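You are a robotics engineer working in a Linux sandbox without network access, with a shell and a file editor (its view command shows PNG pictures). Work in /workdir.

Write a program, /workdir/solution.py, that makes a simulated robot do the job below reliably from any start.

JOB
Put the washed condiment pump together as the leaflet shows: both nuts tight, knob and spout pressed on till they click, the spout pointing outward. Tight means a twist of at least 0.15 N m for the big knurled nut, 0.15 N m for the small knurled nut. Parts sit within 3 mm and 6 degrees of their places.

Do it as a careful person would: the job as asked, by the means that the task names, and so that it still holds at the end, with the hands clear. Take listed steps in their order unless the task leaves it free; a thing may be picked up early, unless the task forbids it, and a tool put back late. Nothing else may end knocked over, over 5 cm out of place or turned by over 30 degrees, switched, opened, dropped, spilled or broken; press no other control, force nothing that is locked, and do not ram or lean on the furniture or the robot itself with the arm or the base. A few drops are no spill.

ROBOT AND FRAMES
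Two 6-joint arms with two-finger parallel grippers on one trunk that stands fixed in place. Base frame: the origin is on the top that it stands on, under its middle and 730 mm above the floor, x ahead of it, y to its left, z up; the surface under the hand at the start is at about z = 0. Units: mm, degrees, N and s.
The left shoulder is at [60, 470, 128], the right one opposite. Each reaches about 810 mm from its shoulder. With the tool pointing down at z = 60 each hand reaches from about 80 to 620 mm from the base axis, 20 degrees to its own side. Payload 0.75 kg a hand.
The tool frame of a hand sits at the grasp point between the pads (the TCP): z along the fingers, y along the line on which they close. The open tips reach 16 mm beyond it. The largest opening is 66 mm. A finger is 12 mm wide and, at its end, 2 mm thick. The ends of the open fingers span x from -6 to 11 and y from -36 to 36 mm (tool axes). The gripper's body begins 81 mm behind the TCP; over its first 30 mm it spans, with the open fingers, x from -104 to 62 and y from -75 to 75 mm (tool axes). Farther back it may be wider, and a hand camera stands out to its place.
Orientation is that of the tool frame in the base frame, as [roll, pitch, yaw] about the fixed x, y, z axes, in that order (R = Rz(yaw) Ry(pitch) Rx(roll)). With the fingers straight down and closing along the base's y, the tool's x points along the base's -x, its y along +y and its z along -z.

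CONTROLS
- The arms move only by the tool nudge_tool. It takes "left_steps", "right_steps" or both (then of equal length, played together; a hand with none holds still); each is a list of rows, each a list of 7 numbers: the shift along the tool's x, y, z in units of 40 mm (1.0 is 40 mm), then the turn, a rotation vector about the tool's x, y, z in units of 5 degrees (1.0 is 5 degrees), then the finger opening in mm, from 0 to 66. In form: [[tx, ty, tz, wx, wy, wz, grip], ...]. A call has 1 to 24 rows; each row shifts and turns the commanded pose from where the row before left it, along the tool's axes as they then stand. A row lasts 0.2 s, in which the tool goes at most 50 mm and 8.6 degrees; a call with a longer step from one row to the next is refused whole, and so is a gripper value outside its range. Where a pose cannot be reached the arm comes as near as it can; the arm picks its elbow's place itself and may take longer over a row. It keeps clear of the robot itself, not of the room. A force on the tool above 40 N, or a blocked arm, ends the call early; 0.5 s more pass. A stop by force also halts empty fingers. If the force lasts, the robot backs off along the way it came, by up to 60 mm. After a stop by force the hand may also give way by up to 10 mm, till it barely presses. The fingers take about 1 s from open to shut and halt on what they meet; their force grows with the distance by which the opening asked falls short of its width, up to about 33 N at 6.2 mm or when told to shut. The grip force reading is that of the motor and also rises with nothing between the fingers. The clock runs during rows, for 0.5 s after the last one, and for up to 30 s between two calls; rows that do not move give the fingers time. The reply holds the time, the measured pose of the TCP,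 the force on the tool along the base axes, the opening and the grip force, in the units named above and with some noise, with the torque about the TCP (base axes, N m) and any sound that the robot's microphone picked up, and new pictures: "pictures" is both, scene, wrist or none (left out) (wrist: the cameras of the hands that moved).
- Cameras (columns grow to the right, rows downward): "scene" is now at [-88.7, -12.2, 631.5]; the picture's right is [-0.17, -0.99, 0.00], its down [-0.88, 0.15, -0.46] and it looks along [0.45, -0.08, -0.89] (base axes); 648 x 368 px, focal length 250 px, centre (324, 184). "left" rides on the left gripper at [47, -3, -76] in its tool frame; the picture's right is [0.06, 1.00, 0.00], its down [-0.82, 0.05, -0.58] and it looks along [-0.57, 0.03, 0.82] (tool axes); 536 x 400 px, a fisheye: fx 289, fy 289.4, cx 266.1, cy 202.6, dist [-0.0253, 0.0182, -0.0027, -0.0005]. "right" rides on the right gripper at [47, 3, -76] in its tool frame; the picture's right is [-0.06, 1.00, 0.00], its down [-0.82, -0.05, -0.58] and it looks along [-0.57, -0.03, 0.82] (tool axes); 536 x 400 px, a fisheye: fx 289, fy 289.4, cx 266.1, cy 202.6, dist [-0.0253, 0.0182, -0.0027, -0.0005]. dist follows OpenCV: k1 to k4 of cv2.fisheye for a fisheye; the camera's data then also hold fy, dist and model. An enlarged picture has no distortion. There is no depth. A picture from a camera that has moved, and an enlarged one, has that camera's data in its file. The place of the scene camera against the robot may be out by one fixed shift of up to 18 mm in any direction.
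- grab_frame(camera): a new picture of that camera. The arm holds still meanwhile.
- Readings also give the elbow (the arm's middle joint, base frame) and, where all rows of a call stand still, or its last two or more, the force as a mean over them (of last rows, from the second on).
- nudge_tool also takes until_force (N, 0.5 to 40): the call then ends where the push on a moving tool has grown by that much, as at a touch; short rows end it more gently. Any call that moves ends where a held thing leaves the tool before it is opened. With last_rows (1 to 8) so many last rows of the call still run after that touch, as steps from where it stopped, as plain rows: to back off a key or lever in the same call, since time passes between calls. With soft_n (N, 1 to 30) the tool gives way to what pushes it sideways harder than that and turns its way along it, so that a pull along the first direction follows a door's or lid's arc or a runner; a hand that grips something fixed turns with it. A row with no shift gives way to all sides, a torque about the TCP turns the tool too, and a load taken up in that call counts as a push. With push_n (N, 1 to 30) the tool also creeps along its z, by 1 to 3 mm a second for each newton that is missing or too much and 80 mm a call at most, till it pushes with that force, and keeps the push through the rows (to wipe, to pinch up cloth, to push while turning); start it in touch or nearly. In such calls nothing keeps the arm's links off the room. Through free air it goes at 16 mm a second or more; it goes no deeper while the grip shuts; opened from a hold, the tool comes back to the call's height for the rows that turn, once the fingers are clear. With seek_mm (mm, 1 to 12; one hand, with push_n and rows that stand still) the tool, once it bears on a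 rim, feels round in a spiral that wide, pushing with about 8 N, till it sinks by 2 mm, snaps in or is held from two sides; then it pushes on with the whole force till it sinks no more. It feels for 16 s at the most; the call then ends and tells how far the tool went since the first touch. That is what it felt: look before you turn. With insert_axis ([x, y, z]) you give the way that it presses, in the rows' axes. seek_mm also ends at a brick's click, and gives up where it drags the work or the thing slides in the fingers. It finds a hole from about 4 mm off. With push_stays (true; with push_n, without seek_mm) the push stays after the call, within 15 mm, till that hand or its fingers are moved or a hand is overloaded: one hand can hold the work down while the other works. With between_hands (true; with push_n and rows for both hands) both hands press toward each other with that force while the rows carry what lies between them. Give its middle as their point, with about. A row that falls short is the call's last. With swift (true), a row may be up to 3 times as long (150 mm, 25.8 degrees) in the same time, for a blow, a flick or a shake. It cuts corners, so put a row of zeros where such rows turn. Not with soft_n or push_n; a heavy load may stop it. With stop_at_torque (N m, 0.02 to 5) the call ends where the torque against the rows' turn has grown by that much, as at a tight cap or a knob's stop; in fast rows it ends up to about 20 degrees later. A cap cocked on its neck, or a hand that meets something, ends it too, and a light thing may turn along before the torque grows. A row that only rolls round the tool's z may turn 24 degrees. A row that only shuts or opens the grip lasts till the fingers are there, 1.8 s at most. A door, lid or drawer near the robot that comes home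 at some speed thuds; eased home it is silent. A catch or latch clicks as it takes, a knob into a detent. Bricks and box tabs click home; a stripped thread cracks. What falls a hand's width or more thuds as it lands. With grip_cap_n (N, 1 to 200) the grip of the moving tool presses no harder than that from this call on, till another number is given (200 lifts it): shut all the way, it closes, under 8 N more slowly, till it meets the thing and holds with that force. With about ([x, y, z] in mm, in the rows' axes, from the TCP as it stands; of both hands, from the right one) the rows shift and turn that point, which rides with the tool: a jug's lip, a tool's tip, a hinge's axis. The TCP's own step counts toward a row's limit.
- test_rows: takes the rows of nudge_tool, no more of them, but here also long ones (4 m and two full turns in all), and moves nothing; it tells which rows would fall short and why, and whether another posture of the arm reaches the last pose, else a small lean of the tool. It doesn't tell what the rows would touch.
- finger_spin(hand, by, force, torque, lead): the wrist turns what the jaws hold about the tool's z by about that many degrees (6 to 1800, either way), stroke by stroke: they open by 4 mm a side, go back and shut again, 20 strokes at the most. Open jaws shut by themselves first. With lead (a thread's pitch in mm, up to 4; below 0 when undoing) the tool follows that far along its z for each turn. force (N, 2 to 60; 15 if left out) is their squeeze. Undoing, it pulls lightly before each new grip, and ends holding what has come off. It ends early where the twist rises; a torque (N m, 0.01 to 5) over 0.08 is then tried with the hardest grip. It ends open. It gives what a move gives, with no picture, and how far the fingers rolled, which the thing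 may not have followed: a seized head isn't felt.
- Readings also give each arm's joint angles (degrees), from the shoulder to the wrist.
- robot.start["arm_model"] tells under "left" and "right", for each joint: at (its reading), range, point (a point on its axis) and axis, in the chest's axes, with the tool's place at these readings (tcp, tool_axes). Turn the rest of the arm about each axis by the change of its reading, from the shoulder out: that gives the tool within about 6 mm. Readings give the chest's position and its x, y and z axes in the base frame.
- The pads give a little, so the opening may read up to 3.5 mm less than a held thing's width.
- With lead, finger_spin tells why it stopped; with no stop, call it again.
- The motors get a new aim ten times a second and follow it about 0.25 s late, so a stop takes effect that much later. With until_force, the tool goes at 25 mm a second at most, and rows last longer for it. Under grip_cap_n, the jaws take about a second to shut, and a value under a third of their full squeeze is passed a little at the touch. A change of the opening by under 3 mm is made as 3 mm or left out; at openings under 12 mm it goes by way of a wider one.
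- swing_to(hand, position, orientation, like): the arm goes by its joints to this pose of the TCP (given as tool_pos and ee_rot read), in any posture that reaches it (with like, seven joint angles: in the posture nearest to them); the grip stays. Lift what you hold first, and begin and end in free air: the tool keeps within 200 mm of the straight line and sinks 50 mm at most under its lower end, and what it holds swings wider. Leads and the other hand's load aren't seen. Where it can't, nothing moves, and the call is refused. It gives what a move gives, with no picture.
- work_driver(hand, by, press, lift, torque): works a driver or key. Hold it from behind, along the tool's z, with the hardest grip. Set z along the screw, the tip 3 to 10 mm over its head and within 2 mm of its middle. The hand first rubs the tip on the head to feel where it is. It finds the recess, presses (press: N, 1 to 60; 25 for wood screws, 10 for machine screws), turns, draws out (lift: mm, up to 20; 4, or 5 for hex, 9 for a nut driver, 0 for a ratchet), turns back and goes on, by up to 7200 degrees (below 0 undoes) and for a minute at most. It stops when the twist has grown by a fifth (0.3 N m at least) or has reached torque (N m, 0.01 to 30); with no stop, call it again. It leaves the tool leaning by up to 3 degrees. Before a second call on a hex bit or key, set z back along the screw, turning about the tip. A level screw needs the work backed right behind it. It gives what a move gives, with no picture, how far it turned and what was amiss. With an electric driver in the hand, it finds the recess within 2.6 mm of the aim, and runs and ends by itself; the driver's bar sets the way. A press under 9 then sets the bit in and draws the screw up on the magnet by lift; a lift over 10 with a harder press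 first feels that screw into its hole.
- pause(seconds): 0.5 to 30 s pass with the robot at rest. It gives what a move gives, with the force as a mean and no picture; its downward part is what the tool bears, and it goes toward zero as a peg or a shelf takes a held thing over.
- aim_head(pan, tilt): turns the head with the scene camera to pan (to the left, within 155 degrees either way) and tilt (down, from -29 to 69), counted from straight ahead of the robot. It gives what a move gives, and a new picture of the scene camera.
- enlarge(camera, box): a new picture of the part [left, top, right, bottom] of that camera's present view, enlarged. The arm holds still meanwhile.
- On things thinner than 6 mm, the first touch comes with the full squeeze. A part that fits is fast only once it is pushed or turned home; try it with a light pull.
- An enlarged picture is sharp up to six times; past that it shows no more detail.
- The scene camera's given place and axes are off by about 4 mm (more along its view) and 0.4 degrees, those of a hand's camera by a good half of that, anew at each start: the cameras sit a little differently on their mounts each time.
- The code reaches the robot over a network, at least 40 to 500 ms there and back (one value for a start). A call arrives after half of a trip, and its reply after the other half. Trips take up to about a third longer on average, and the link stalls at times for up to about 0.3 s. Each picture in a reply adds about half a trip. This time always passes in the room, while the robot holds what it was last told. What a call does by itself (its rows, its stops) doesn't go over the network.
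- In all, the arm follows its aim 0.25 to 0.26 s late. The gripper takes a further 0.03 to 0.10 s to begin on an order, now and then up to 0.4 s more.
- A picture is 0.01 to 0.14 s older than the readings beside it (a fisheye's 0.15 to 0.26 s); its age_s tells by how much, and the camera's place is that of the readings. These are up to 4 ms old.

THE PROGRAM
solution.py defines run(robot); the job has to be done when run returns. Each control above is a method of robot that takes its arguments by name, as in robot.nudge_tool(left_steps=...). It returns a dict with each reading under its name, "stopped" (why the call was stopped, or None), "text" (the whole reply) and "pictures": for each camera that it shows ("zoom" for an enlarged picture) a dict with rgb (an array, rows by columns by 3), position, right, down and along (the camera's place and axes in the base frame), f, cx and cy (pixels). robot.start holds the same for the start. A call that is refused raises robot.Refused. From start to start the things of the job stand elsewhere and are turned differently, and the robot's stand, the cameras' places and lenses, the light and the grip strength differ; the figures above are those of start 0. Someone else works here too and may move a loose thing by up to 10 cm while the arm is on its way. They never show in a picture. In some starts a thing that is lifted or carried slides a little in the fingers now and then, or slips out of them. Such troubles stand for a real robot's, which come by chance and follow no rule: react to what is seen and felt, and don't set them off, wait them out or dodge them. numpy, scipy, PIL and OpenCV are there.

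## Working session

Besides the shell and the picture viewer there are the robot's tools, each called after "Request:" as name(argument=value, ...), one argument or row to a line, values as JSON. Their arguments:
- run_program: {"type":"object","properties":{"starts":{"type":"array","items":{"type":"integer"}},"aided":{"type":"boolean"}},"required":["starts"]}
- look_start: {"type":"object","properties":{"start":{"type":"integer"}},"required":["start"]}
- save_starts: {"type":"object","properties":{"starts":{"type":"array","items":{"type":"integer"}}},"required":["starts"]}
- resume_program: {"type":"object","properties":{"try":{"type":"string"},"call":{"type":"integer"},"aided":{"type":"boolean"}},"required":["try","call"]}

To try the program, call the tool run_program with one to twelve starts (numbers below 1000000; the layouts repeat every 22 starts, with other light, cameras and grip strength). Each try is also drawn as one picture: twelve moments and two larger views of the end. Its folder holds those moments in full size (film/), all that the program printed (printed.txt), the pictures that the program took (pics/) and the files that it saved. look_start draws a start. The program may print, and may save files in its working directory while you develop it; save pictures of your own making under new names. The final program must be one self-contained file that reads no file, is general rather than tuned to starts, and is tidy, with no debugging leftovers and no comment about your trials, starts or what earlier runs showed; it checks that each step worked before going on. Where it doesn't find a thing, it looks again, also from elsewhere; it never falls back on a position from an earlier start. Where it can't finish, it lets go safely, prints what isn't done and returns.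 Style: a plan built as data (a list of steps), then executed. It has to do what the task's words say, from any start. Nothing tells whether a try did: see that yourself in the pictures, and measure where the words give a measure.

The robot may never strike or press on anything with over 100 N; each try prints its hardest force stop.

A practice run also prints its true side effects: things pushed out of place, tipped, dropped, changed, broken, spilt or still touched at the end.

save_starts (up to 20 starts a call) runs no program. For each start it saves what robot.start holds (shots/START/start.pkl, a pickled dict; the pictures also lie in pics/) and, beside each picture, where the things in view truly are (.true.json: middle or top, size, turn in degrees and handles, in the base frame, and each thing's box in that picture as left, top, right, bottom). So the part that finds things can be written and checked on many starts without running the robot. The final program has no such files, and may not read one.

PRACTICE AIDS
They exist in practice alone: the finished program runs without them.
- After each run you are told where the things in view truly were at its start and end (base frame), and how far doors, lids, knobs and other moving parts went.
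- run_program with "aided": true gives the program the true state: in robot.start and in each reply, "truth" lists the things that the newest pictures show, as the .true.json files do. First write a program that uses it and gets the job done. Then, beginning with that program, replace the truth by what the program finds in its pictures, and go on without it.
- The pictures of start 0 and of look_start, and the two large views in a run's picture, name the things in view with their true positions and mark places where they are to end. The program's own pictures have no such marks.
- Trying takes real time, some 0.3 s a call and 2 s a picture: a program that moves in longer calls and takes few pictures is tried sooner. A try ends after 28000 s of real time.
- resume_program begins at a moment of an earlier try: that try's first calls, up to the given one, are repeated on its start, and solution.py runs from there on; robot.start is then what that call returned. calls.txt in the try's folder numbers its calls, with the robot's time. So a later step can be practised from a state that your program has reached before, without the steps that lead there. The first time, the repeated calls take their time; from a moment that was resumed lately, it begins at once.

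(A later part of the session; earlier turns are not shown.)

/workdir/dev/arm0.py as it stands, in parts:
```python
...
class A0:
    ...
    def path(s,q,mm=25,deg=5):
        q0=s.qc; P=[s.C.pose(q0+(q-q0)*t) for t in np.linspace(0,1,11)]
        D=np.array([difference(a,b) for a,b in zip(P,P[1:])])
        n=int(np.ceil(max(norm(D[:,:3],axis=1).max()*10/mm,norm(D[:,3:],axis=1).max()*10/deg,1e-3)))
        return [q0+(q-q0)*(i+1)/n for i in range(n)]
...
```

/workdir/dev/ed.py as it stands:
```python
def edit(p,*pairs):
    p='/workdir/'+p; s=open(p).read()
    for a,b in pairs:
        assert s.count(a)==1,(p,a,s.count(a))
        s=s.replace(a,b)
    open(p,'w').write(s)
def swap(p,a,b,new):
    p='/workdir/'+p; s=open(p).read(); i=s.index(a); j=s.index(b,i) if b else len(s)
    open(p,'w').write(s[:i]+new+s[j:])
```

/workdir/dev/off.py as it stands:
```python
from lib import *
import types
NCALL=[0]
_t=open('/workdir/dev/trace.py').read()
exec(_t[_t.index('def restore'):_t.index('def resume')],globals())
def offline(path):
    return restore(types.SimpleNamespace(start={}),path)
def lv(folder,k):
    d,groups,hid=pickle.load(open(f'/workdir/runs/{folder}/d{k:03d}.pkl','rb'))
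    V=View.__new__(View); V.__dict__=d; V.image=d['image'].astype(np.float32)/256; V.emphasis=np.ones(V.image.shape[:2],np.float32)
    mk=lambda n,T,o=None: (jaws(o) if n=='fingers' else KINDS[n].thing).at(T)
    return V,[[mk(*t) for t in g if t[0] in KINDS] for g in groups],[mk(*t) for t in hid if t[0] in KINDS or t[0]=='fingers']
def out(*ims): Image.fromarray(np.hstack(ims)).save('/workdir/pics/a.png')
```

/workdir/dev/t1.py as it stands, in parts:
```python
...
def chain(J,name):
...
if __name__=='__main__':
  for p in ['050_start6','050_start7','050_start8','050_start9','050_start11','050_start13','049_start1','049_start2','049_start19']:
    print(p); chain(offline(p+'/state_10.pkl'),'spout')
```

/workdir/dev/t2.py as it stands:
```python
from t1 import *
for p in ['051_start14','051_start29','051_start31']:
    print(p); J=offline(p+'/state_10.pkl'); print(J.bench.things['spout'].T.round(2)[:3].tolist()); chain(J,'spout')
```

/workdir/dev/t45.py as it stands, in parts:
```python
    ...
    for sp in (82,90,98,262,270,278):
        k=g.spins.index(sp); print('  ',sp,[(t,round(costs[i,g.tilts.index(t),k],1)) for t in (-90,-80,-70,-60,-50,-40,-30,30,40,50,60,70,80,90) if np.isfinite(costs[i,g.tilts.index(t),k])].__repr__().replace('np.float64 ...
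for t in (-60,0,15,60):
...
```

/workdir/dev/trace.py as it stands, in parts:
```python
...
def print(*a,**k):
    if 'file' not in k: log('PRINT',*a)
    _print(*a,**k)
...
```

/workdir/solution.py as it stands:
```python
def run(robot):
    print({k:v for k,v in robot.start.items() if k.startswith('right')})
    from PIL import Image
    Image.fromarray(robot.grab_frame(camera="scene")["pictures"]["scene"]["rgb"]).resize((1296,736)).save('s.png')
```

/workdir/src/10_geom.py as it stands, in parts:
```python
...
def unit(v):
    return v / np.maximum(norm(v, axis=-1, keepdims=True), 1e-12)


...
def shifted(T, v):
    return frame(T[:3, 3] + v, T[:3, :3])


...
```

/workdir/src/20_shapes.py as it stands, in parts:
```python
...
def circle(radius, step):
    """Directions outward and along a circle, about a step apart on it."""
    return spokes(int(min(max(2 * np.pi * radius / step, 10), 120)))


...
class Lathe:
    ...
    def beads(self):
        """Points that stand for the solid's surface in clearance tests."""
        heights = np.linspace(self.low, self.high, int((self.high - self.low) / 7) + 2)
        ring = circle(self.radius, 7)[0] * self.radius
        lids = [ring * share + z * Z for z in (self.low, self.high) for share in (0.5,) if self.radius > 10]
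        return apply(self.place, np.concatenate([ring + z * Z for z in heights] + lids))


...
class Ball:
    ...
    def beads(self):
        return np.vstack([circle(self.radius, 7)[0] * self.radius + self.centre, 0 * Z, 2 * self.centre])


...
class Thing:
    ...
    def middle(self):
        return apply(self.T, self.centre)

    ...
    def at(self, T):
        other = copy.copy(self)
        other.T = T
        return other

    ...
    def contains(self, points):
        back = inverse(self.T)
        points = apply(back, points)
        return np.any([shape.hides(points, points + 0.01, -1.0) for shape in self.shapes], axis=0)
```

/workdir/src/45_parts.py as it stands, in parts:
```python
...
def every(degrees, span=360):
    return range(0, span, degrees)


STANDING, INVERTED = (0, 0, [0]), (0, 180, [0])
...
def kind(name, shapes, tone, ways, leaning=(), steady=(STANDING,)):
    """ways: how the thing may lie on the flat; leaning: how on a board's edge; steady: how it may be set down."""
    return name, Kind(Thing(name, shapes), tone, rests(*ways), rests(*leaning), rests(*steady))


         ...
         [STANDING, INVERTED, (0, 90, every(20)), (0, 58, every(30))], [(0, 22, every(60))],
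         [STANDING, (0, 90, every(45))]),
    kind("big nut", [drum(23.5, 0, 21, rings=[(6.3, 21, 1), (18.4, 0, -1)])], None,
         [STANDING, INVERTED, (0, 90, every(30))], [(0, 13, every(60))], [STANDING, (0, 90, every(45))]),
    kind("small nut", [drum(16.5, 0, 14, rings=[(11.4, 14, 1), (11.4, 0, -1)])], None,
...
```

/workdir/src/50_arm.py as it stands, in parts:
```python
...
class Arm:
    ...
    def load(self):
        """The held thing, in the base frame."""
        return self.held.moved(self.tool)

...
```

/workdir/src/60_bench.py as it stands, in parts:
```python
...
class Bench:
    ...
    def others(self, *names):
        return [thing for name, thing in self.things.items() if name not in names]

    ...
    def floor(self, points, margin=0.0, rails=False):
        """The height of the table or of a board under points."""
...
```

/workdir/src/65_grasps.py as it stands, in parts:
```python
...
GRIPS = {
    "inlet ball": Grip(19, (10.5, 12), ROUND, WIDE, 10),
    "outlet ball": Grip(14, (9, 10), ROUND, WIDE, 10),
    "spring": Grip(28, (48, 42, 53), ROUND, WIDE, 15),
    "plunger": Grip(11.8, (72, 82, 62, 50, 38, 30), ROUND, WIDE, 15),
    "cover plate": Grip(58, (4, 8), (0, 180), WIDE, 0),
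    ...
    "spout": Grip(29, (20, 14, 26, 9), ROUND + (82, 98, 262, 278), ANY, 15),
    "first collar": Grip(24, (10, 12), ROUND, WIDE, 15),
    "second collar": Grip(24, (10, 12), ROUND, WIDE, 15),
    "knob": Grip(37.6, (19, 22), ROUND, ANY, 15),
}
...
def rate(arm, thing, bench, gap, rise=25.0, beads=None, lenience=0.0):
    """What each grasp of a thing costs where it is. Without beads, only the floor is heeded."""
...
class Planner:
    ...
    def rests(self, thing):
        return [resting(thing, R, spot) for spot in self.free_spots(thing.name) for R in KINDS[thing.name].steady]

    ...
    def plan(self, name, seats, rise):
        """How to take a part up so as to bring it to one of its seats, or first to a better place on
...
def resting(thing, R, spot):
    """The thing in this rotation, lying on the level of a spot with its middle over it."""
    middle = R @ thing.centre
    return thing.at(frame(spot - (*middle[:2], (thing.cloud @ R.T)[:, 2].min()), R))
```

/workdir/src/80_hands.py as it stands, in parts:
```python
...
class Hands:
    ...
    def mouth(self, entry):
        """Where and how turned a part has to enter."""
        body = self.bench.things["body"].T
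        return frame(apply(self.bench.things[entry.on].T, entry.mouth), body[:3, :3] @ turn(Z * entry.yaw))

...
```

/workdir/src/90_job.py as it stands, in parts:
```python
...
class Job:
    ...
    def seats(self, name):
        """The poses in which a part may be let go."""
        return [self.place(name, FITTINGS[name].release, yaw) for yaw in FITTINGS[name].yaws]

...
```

```bash
cd /workdir; python - <<'E'
import sys; sys.path.insert(0,'/workdir/dev')
from ed import *
edit('src/20_shapes.py',("""        return np.vstack([circle(self.radius, 7)[0] * self.radius + self.centre, 0 * Z, 2 * self.centre])
""","""        rings = [unit(circle(self.radius, 7)[0] + slope * Z) for slope in (-1, 0, 1)]
        return np.vstack([*rings, Z, -Z]) * self.radius + self.centre
"""))
E
sed -n 108,127p src/20_shapes.py; cd dev; export OMP_NUM_THREADS=1 OPENBLAS_NUM_THREADS=1; python t2.py; cat > mc.py <<'E'
from off import *
rng=np.random.default_rng(int(sys.argv[1])); N=int(sys.argv[2]); names=sys.argv[3:]
STEP={s.part:k for k,s in reversed(list(enumerate(PLAN)))}
runs=['049_start1','049_start2','049_start3','049_start4','049_start5','049_start12','050_start8','050_start9','050_start11','050_start13','051_start15','051_start16','051_start28','051_start41']
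def place(J,name):
    B=J.bench; others=B.others(name,*BOARDS); K=KINDS[name]
    tree=cKDTree(np.concatenate([t.beads() for t in others+[POLE,FOOT,ARM_BASE]]+[B.clutter])[:,:2][np.concatenate([t.beads() for t in others+[POLE,FOOT,ARM_BASE]]+[B.clutter])[:,2]<130])
    while True:
        p=vec(rng.uniform(70,570),rng.uniform(-515,205),0)
        ways={'spout':[(0,178),(82,90),(-82,90)],'spring':[(0,0),(0,90)],'plunger':[(0,0),(0,96.3)],'knob':[(0,0),(0,0),(0,90),(0,180)],'big nut':[(0,0),(0,0),(0,180)],'first collar':[(0,0),(0,90)]}.get(name,[(0,0)])
        spin,pitch=ways[rng.integers(len(ways))]
        t=resting(K.thing,rests((spin,pitch,[rng.uniform(0,360)]))[0],p); b=t.beads()
        t=t.at(shifted(t.T,Z*max(0,(B.floor(b)-b[:,2]).max()))); b=t.beads()
        if tree.query(b[:,:2])[0].min()<22 or norm(p)<110 or norm(p)>690: continue
        if p[0]>500 and -340<p[1]<50: continue
        pegs=np.concatenate([x.beads()[x.beads()[:,2]>9] for x in B.others() if x.name in BOARDS])
        if cKDTree(pegs).query(b)[0].min()<4 or t.contains(pegs).any(): continue
        return t,pitch
for i in range(N):
  for name in names:
    name=name.replace('_',' '); run=runs[rng.integers(len(runs))]; J=offline(f'{run}/state_{STEP[name]}.pkl'); t,pitch=place(J,name); J.bench.things[name]=t
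    f=FITTINGS[name]; rise=J.hands.mouth(f.entries[0])[2,3]+20-f.release; s=[]; ok=False
    for k in range(9):
        c,d=J.planner.plan(name,J.seats(name),rise)
        if c is NO_CHOICE:
            s.append('-'); J.planner.lenience+=1
            if J.planner.lenience>4: break
            continue
        s.append('%s%.0f(w%.0f)'%('D' if d else c.arm.side[0],c.cost,c.width))
        if d: ok=True; break
        J.bench.things[name]=c.thing.at(c.goal)
    print('ok  ' if ok else 'FAIL',run,name,t.middle.round(0),pitch,' '.join(s),flush=True)
    if not ok or '-' in s: pickle.dump((run,name,t.T),open(f'/tmp/mc_{sys.argv[1]}_{i}_{name[:3]}.pkl','wb'))
E
(python mc.py 1 45 spout > /tmp/mc1.txt 2>&1 &) ; (python mc.py 2 25 inlet_ball outlet_ball spring plunger small_nut big_nut first_collar knob > /tmp/mc2.txt 2>&1 &); sleep 400; grep -c . /tmp/mc1.txt /tmp/mc2.txt; cat /tmp/mc1.txt; grep -E "FAIL| - |rror" /tmp/mc2.txt
```

```text
class Ball:
    def __init__(self, radius):
        self.radius, self.centre = radius, radius * Z

    def edges(self, eye, step):
        d = eye - self.centre
        sine = self.radius / norm(d)
        out, along = circle(self.radius, step)
        R = turn_onto(Z, d)
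        return self.centre + self.radius * (out * np.sqrt(1 - sine ** 2) + sine * Z) @ R.T, along @ R.T

    def hides(self, points, eye, grow=0.0):
        d = unit(eye - points)
        ahead = np.clip(((self.centre - points) * d).sum(1), 0, norm(eye - points, axis=1))
        return norm(points + ahead[:, None] * d - self.centre, axis=1) < self.radius + grow - SKIN

    def beads(self):
        rings = [unit(circle(self.radius, 7)[0] + slope * Z) for slope in (-1, 0, 1)]
        return np.vstack([*rings, Z, -Z]) * self.radius + self.centre
051_start14
[[-0.45, -0.2, 0.87, 317.36], [0.89, -0.04, 0.45, -62.28], [-0.06, 0.98, 0.2, 14.18]]
   spout relay right cost 25.3 open 52 tilt -171.0 [ 66.  39.  73. -23.  76. -43.] [ 87.  -1. 140. -20.  63. -36.] [ 125. -302.   14.] axis 90 41s
   spout direct right cost 10.3 open 45 tilt 60.0 [ 54.   5. 133.  14.  71.  -3.]  [ 359. -208.  118.] axis 0 9s
   seat yaw -80 8.3 [  16.   23.   96.   55.   94. -131.]
051_start29
[[-0.75, -0.13, -0.64, 327.25], [-0.64, -0.06, 0.76, 135.08], [-0.14, 0.99, -0.04, 23.95]]
   spout relay left cost 24.4 open 52 tilt -170.0 [ -60.   20.  103.   21.   59. -112.] [-86.  32.  85.  15.  50. -49.] [125. -62.  14.] axis 90 37s
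   spout direct right cost 8.6 open 45 tilt 60.0 [72. 39. 77. 14. 91. 21.]  [ 290. -220.  118.] axis 0 9s
   seat yaw 0 6.6 [  17.   -4.  135.   67.   65. -122.]
051_start31
[[-0.92, 0.07, 0.38, 455.18], [0.37, 0.36, 0.85, -23.12], [-0.08, 0.93, -0.36, 26.41]]
   spout relay left cost 26.5 open 44 tilt -160.0 [-47.  42.  71. -14.  39. -18.] [-80.  43.  68.  -8.  43.  16.] [ 131. -147.   14.] axis 90 30s
   spout direct right cost 9.1 open 45 tilt 60.0 [ 58.  16. 117.  31.  65.  33.]  [367. -91. 118.] axis 0 9s
   seat yaw 0 6.9 [  33.   13.  113.   78.   49. -115.]
/tmp/mc1.txt:10
/tmp/mc2.txt:77
ok   050_start8 spout [ 345. -495.   11.] 90 D9(w29)
ok   051_start16 spout [201.  25.  17.] 90 r34(w11) D24(w29)
ok   050_start8 spout [560. 177.  11.] 90 l26(w36) D10(w29)
ok   049_start5 spout [ 328. -432.   19.] 90 D10(w29)
ok   050_start11 spout [ 300. -470.   28.] 178 r27(w29) D10(w29)
ok   051_start15 spout [166.  63.  11.] 90 D13(w29)
ok   049_start3 spout [498. 105.  11.] 90 l18(w36) D8(w29)
ok   051_start28 spout [311. 129.  19.] 90 l18(w36) D10(w29)
ok   050_start11 spout [483. 123.  20.] 178 l29(w29) D10(w29)
ok   050_start13 spout [ 483. -397.   19.] 90 D13(w29)
FAIL 051_start15 knob [211. -17.  21.] 180 - - - - -
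```

```bash
cd /workdir; python - <<'E'
import sys; sys.path.insert(0,'/workdir/dev')
from ed import *
edit('src/45_parts.py',("""         [STANDING, (0, 90, every(45))]),
    kind("big nut",""","""         [STANDING, INVERTED, (0, 90, every(45))]),
    kind("big nut","""),("[(0, 13, every(60))], [STANDING, (0, 90, every(45))]),","[(0, 13, every(60))], [STANDING, INVERTED, (0, 90, every(45))]),"))
E
sleep 560; grep -c . /tmp/mc1.txt /tmp/mc2.txt; tail -n +11 /tmp/mc1.txt; grep -E "FAIL| - |rror" /tmp/mc2.txt; awk 'NF>=11' /tmp/mc2.txt | grep -E "\) .*\) .*\)" | head
```

```text
/tmp/mc1.txt:25
/tmp/mc2.txt:200
ok   051_start15 spout [ 416. -386.   28.] 178 r27(w29) D10(w29)
ok   050_start9 spout [ 201. -212.   20.] 178 r26(w29) D9(w29)
ok   049_start12 spout [ 241. -124.   11.] 90 D8(w29)
ok   051_start15 spout [ 192. -330.   11.] 90 D10(w29)
ok   051_start28 spout [452. -13.  28.] 178 l34(w29) D13(w29)
ok   049_start2 spout [466.  32.  19.] 90 l24(w36) D9(w29)
ok   050_start11 spout [145. 180.  11.] 90 l17(w36) D10(w29)
ok   051_start15 spout [ 449. -256.   11.] 90 D15(w29)
ok   050_start11 spout [ 291. -364.   19.] 90 D9(w29)
ok   051_start28 spout [222. 204.  11.] 90 D15(w29)
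ok   049_start4 spout [373.  65.  19.] 90 D16(w29)
ok   050_start11 spout [ 309. -423.   19.] 90 D10(w29)
ok   049_start3 spout [ 407. -104.   11.] 90 D15(w29)
ok   049_start3 spout [ 147. -148.   11.] 90 D13(w29)
ok   049_start3 spout [ 166. -128.   20.] 178 r26(w29) D8(w29)
FAIL 051_start15 knob [211. -17.  21.] 180 - - - - -
FAIL 051_start41 knob [ 243. -158.   13.] 180 - - - - -
ok   050_start9 first collar [ 225. -245.   12.] 90 - - - - D13(w24)
FAIL 049_start4 knob [ 284. -443.   21.] 180 - - - - -
FAIL 049_start2 knob [ 322. -405.   21.] 180 - - - - -
ok   049_start12 first collar [401. 146.  12.] 90 - - - - l20(w24) D2(w24)
```

```bash
cd /workdir/dev; export OMP_NUM_THREADS=1 OPENBLAS_NUM_THREADS=1; sed -i 's/"knob": Grip(37.6, (19, 22), /"knob": Grip(37.6, (19, 22, 15), /' ../src/65_grasps.py; cat > t4.py <<'E'
from t1 import *
STEP={s.part:k for k,s in reversed(list(enumerate(PLAN)))}
for f in sorted(glob.glob('/tmp/mc_*.pkl')):
    run,name,T=pickle.load(open(f,'rb')); J=offline(f'{run}/state_{STEP[name]}.pkl'); B=J.bench; th=B.things[name]=KINDS[name].thing.at(T)
    print(f,run,name,th.middle.round())
    if 'collar' in name:
      for arm in J.hands.arms:
        a=rate(arm,th,B,8); b=rate(arm,th,B,8,beads=B.beads(name)); print(arm.side,np.isfinite(a).sum(),a.min(),np.isfinite(b).sum(),b.min(),[(i,GRIPS[name].tilts[j],GRIPS[name].spins[k]) for i,j,k in zip(*np.nonzero(np.isfinite(b)))][:9])
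      for r in J.planner.rests(th): a=rate(J.arm,r,B,6); print(r.middle,[(t,a[:,j].min().round(1)) for j,t in enumerate(GRIPS[name].tilts) if abs(t)>=40])
    chain(J,name)
E
python t4.py 2>&1 | sed 's/np.int64//g; s/np.float64//g'
```

```text
/tmp/mc_2_10_fir.pkl 050_start9 first collar [ 225. -245.   12.]
right 0 inf 0 inf []
left 0 inf 0 inf []
[ 150.  -120.     7.5] [(-60, (inf)), (-50, (inf)), (-40, (5.8)), (40, (2.6)), (50, (3.8)), (60, (inf))]
[ 210.  -180.     7.5] [(-60, (inf)), (-50, (inf)), (-40, (5.8)), (40, (2.6)), (50, (3.8)), (60, (inf))]
[150.  -30.    7.5] [(-60, (inf)), (-50, (inf)), (-40, (6.1)), (40, (2.5)), (50, (3.8)), (60, (inf))]
[120.   90.    7.5] [(-60, (inf)), (-50, (inf)), (-40, (6.3)), (40, (2.7)), (50, (3.9)), (60, (inf))]
  none 1s
  none 1s
  none 1s
  none 1s
   first collar direct right cost 12.9 open 28 tilt 60.0 [  70.   -8.  153.  -69.   27. -106.]  [ 436. -111.  116.] axis 0 6s
   seat yaw 0 4.0 [  24.   33.   79.   60.   80. -113.]
/tmp/mc_2_10_kno.pkl 049_start4 knob [ 284. -443.   21.]
   knob relay right cost 22.1 open 53 tilt 140.0 [  7.  18. 119.   2.  82.  -4.] [113.  10. 141. -39.  70. 134.] [ 107. -270.   19.] axis 90 11s
   knob direct right cost 6.2 open 53 tilt 50.0 [ 38.   5. 142.  40.  64.   5.]  [ 165. -161.  164.] axis 0 2s
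   seat yaw 0 2.2 [ 90.  16.  90. -30. 111. 136.]
/tmp/mc_2_14_kno.pkl 049_start2 knob [ 322. -405.   21.]
   knob relay right cost 22.3 open 53 tilt 140.0 [ 11.  25. 105.   5.  90.   0.] [ 84.  27. 107. -35.  85. 142.] [ 201. -171.   19.] axis 90 10s
   knob direct right cost 5.3 open 53 tilt 50.0 [ 35.   8. 136.  63.  50.  23.]  [ 356. -155.  165.] axis 0 2s
   seat yaw 0 2.4 [ 65.  26.  73. -43. 105. 111.]
/tmp/mc_2_21_fir.pkl 049_start12 first collar [401. 146.  12.]
right 0 inf 0 inf []
left 10 5.05350807656651 0 inf []
[ 210.  -180.     7.5] [(-60, (inf)), (-50, (inf)), (-40, (5.8)), (40, (2.6)), (50, (3.8)), (60, (inf))]
[ 120.  -180.     7.5] [(-60, (inf)), (-50, (inf)), (-40, (5.8)), (40, (2.7)), (50, (3.9)), (60, (inf))]
[ 120.  -270.     7.5] [(-60, (inf)), (-50, (inf)), (-40, (5.8)), (40, (2.9)), (50, (4.3)), (60, (inf))]
  none 4s
  none 4s
  none 4s
  none 4s
   first collar relay left cost 20.3 open 28 tilt 50.0 [-58.  22. 115.  70.  36.  97.] [-75.  49.  68. -57.  41.  87.] [ 120. -180.    0.] axis 0 4s
   first collar direct right cost 1.6 open 40 tilt 10.0 [  73.    6.  126.    9.   53. -130.]  [ 366. -221.  116.] axis 0 2s
   seat yaw 0 0.0 [ 39.   3. 105.   1.  63. -11.]
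/tmp/mc_2_5_kno.pkl 051_start15 knob [211. -17.  21.]
   knob relay right cost 22.9 open 53 tilt -130.0 [ 89.  44.  75. -43.  87. 125.] [105.   6. 137. -44.  60. -42.] [ 107. -210.   19.] axis 90 12s
   knob direct right cost 5.8 open 53 tilt 50.0 [ 46.  11. 131.  44.  67.  12.]  [ 306. -140.  165.] axis 0 2s
   seat yaw 0 2.3 [ 72.  23.  79. -41. 104. 117.]
/tmp/mc_2_9_kno.pkl 051_start41 knob [ 243. -158.   13.]
   knob relay right cost 22.7 open 53 tilt 140.0 [ 72.  35.  89. -21.  91. -27.] [ 90.  28. 109. -26.  90. 139.] [ 141. -201.   19.] axis 90 12s
   knob direct right cost 4.4 open 53 tilt 50.0 [ 40.   3. 142.  52.  53.  45.]  [ 331. -160.  165.] axis 0 2s
   seat yaw 0 2.3 [  29.   22.   80.   43.  103. -118.]
```

```bash
cd /workdir; grep -H "PLAN.*direct" runs/0{49,50,51}_*/log.txt | sed -E 's/ +/ /g' | awk '{for(i=1;i<=NF;i++) if($i=="tilt") t=$(i+1); if (t>45||t<-5) print}' | sed -E 's/runs\///; s/\/log.txt:\[[0-9]+ [0-9]+s\] PLAN//' | cut -c1-130; cat /tmp/mc1.txt | tail -n +26
```

```text
049_start1 spout direct right cost 8.9 open 45 tilt 50.0 [101. 11. 131. -67. 41. -70.] [ 41. 24. 88. 26. 112. -147.] [ 120. -120. 
049_start12 inlet ball direct right cost 12.0 open 35 tilt 50.0 [ 53. 59. 48. 35. 30. -46.] [ 22. 32. 77. 35. 107. -134.] [449. 14
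049_start12 spring direct right cost 7.2 open 44 tilt 60.0 [ 72. 41. 72. -8. 95. -16.] [ 14. 24. 97. 52. 91. -129.] [ 210. -109. 1
049_start12 cover plate direct right cost 4.4 open 66 tilt -20.0 [ 2. 13. 116. 23. 53. 76.] [39. 33. 69. -1. 98. 1.] [ 417. -384. 
049_start12 cover plate direct right cost 6.4 open 66 tilt -20.0 [ 3. 16. 111. 23. 55. 75.] [39. 33. 69. -1. 98. 1.] [ 437. -383. 
049_start12 small nut direct right cost 4.4 open 49 tilt -10.0 [ 60. -15. 151. -1. 54. -1.] [34. 22. 81. 9. 75. 99.] [ 133. -342. 
049_start12 spout direct right cost 11.9 open 37 tilt 60.0 [ 68. 31. 89. 15. 33. 135.] [ 60. 33. 79. -56. 94. 118.] [267. 59. 22.]
049_start19 small nut direct right cost 10.3 open 49 tilt 60.0 [68. 56. 45. -5. 45. -7.] [ 20. 30. 89. 42. 105. -137.] [333. 163. 
049_start19 spout direct right cost 9.3 open 45 tilt 60.0 [ 61. 11. 126. 24. 67. 48.] [ 71. 3. 127. -69. 69. 124.] [ 119. -240. 10
049_start2 plunger direct right cost 9.0 open 27 tilt 60.0 [ 78. 31. 94. -29. 79. -49.] [ 68. 31. 82. -51. 99. 119.] [ 240. -120. 
049_start2 small nut direct right cost 6.1 open 49 tilt -10.0 [ 45. -18. 153. 2. 56. -4.] [38. 18. 86. 0. 87. -8.] [ 152. -371. 7.
049_start2 spout direct right cost 10.7 open 45 tilt -30.0 [ 87. 54. 55. -42. 97. 97.] [ 38. 31. 67. 1. 113. -4.] [210. -9. 15.] [
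049_start2 spout direct right cost 11.4 open 45 tilt 60.0 [ 60. 11. 125. 26. 69. 43.] [ 63. 1. 129. -75. 58. 117.] [ 120. -240. 11
049_start2 knob direct right cost 5.8 open 53 tilt 50.0 [ 88. -2. 151. -49. 58. -62.] [ 65. 26. 73. -43. 105. 111.] [ 207. -312. 1
049_start2 knob direct right cost 8.3 open 53 tilt 60.0 [ 79. -9. 152. -43. 52. -83.] [ 67. 30. 73. -51. 108. 113.] [ 210. -313. 1
049_start2 knob direct right cost 8.9 open 53 tilt 70.0 [ 78. -9. 150. -40. 52. -81.] [ 69. 33. 74. -58. 112. 115.] [ 209. -313. 2
049_start2 knob direct right cost 3.4 open 53 tilt 50.0 [ 70. 41. 77. 8. 104. 25.] [ 65. 26. 73. -43. 105. 111.] [ 150. -120. 19.]
049_start3 spout direct right cost 10.0 open 45 tilt 60.0 [100. 2. 139. -52. 36. -85.] [ 69. 7. 121. -70. 66. 124.] [ 121. -180. 1
049_start4 spout direct right cost 15.4 open 45 tilt -90.0 [ 54. 47. 54. 7. 73. -126.] [106. 26. 120. -82. 92. -36.] [399. 33. 19.
049_start5 big nut direct right cost 4.4 open 63 tilt -20.0 [ 3. -17. 151. 3. 54. 1.] [ 47. 8. 103. -16. 57. -122.] [ 210. -456. 1
049_start5 spout direct right cost 12.5 open 45 tilt 60.0 [ 74. 49. 56. -29. 82. -74.] [ 33. -7. 139. 102. 31. -123.] [287. -2. 19
049_start5 second collar direct right cost 4.2 open 40 tilt -10.0 [ 26. -16. 151. 4. 54. 9.] [ 44. 12. 90. -8. 76. -106.] [ 189. -
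050_start11 spout direct right cost 10.1 open 45 tilt 70.0 [ 63. 13. 119. 15. 66. 56.] [ 74. 11. 123. -73. 80. 134.] [ 150. -211. 
050_start11 first collar direct right cost 13.3 open 40 tilt -60.0 [ 35. 48. 59. 8. 98. -154.] [ 70. 34. 79. -50. 103. -53.] [ 418
050_start13 spring direct right cost 7.3 open 44 tilt 60.0 [59. 42. 71. 28. 83. 53.] [ 25. 34. 80. 51. 103. -126.] [192. -13. 14.]
050_start13 spout direct right cost 12.3 open 45 tilt 50.0 [101. 11. 131. -64. 41. -72.] [ 48. -8. 132. 67. 20. -79.] [ 119. -122.
050_start6 spout direct right cost 15.4 open 45 tilt 60.0 [ 99. 12. 124. -28. 66. -19.] [ 57. -11. 143. -131. 16. 138.] [ 120. -18
050_start6 spout direct right cost 13.7 open 45 tilt 60.0 [ 78. 23. 106. 7. 79. 31.] [ 57. -11. 143. -131. 16. 139.] [ 120. -181. 
050_start6 spout direct right cost 15.7 open 45 tilt 60.0 [ 78. 23. 106. 7. 79. 32.] [ 57. -11. 143. -131. 16. 139.] [ 120. -179. 
050_start7 plunger direct right cost 7.7 open 27 tilt 50.0 [ 53. 54. 47. 8. 32. -14.] [ 22. 27. 79. 36. 107. -126.] [485. 116. 49.
050_start8 plunger direct right cost 6.0 open 27 tilt 50.0 [ 67. 47. 58. -35. 31. 45.] [ 27. 29. 75. 50. 79. -98.] [391. 147. 49.]
050_start8 spout direct right cost 10.3 open 37 tilt 50.0 [ 76. 28. 103. -46. 67. -41.] [ 59. 17. 99. -56. 69. 108.] [297. -94. 11
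050_start9 spout direct right cost 8.3 open 45 tilt 60.0 [68. 41. 73. 14. 95. 14.] [ 30. 16. 108. 72. 59. -116.] [151. -29. 13.] [
051_start14 spring direct right cost 7.5 open 44 tilt 60.0 [ 55. 42. 70. -28. 55. -113.] [ 73. 24. 97. -56. 85. 119.] [482. -42. 1
051_start14 plunger direct right cost 9.6 open 27 tilt 50.0 [ 52. 57. 40. 12. 34. -16.] [ 68. 25. 81. -43. 96. 114.] [489. 134. 49
051_start15 spout direct right cost 16.9 open 45 tilt 100.0 [55. 44. 60. 5. 65. 22.] [nan nan nan nan nan nan] [371. 44. 19.] [ 23
051_start16 spout direct right cost 8.8 open 45 tilt 50.0 [ 57. 20. 116. 32. 78. 42.] [ 27. 11. 109. 63. 34. -84.] [ 120. -209. 11
051_start28 spout direct right cost 9.5 open 45 tilt 50.0 [ 71. 47. 65. 41. 61. 100.] [nan nan nan nan nan nan] [121. 90. 12.] [ 3
051_start29 plunger direct right cost 7.6 open 27 tilt 50.0 [ 53. 53. 47. 8. 32. -14.] [ 22. 27. 79. 36. 107. -126.] [485. 116. 49
051_start31 spout direct right cost 8.8 open 45 tilt 50.0 [61. 32. 94. 37. 77. 37.] [ 36. 12. 108. 59. 47. -96.] [151. -30. 11.] [
051_start31 spout direct right cost 11.7 open 45 tilt 50.0 [60. 33. 94. 39. 78. 35.] [ 36. 12. 108. 59. 47. -96.] [152. -29. 11.] 
051_start31 spout direct right cost 13.7 open 45 tilt -70.0 [ 67. 23. 102. 25. 62. -132.] [ 31. 16. 117. 94. 55. 48.] [152. -29. 1
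051_start41 spout direct right cost 14.9 open 45 tilt 100.0 [ 72. 46. 58. -10. 70. 19.] [nan nan nan nan nan nan] [256. 85. 20.] [
ok   051_start41 spout [493. 161.  11.] 90 l17(w36) D9(w29)
ok   049_start1 spout [ 250. -448.   19.] 90 D13(w29)
ok   050_start11 spout [ 202. -307.   18.] 90 D13(w29)
ok   049_start2 spout [ 413. -402.   28.] 178 r26(w29) D9(w29)
```

```bash
cd /workdir; pkill -f mc.py; wc -l src/*; cat dev/build.py; ls dev; tail -5 /tmp/mc1.txt
```

```text
   107 src/10_geom.py
   296 src/20_shapes.py
   215 src/30_vision.py
    71 src/40_chain.py
    91 src/45_parts.py
   298 src/50_arm.py
   112 src/60_bench.py
   276 src/65_grasps.py
   242 src/70_search.py
   204 src/75_eyes.py
   236 src/80_hands.py
   316 src/90_job.py
  2464 total
import glob,sys
src=''.join(open(f).read() for f in sorted(glob.glob('/workdir/src/[0-9]*.py')))
for f in sys.argv[1:]: src+='\n\n'+open('/workdir/dev/'+f).read()
open('/workdir/solution.py','w').write(src); compile(src,'solution.py','exec'); print(len(src.splitlines()),'lines')
30_vision_old.txt
S.pkl
__pycache__
arm0.py
base.py
build.py
camT.pkl
dbg.py
det.py
e1.py
e2.py
e3.py
ed.py
known.py
lib.py
mc.py
models.py
mont.py
off.py
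p.pkl
p1.py
p10.py
p2.py
p3.py
p4.py
p5.py
p6.py
p7.py
p8.py
p9.py
pics.sh
plot.py
show.sh
t1.py
t10.py
t11.py
t12.py
t13.py
t14.py
t15.py
t16.py
t17.py
t18.py
t19.py
t2.py
t20.py
t21.py
t22.py
t23.py
t24.py
t25.py
t26.py
t27.py
t28.py
t29.py
t3.py
t30.py
t31.py
t32.py
t33.py
t34.py
t35.py
t36.py
t37.py
t38.py
t39.py
t4.py
t40.py
t41.py
t42.py
t43.py
t44.py
t45.py
t46.py
t47.py
t5.py
t6.py
t7.py
t8.py
t9.py
trace.py
ok   049_start3 spout [ 166. -128.   20.] 178 r26(w29) D8(w29)
ok   051_start41 spout [493. 161.  11.] 90 l17(w36) D9(w29)
ok   049_start1 spout [ 250. -448.   19.] 90 D13(w29)
ok   050_start11 spout [ 202. -307.   18.] 90 D13(w29)
ok   049_start2 spout [ 413. -402.   28.] 178 r26(w29) D9(w29)
```

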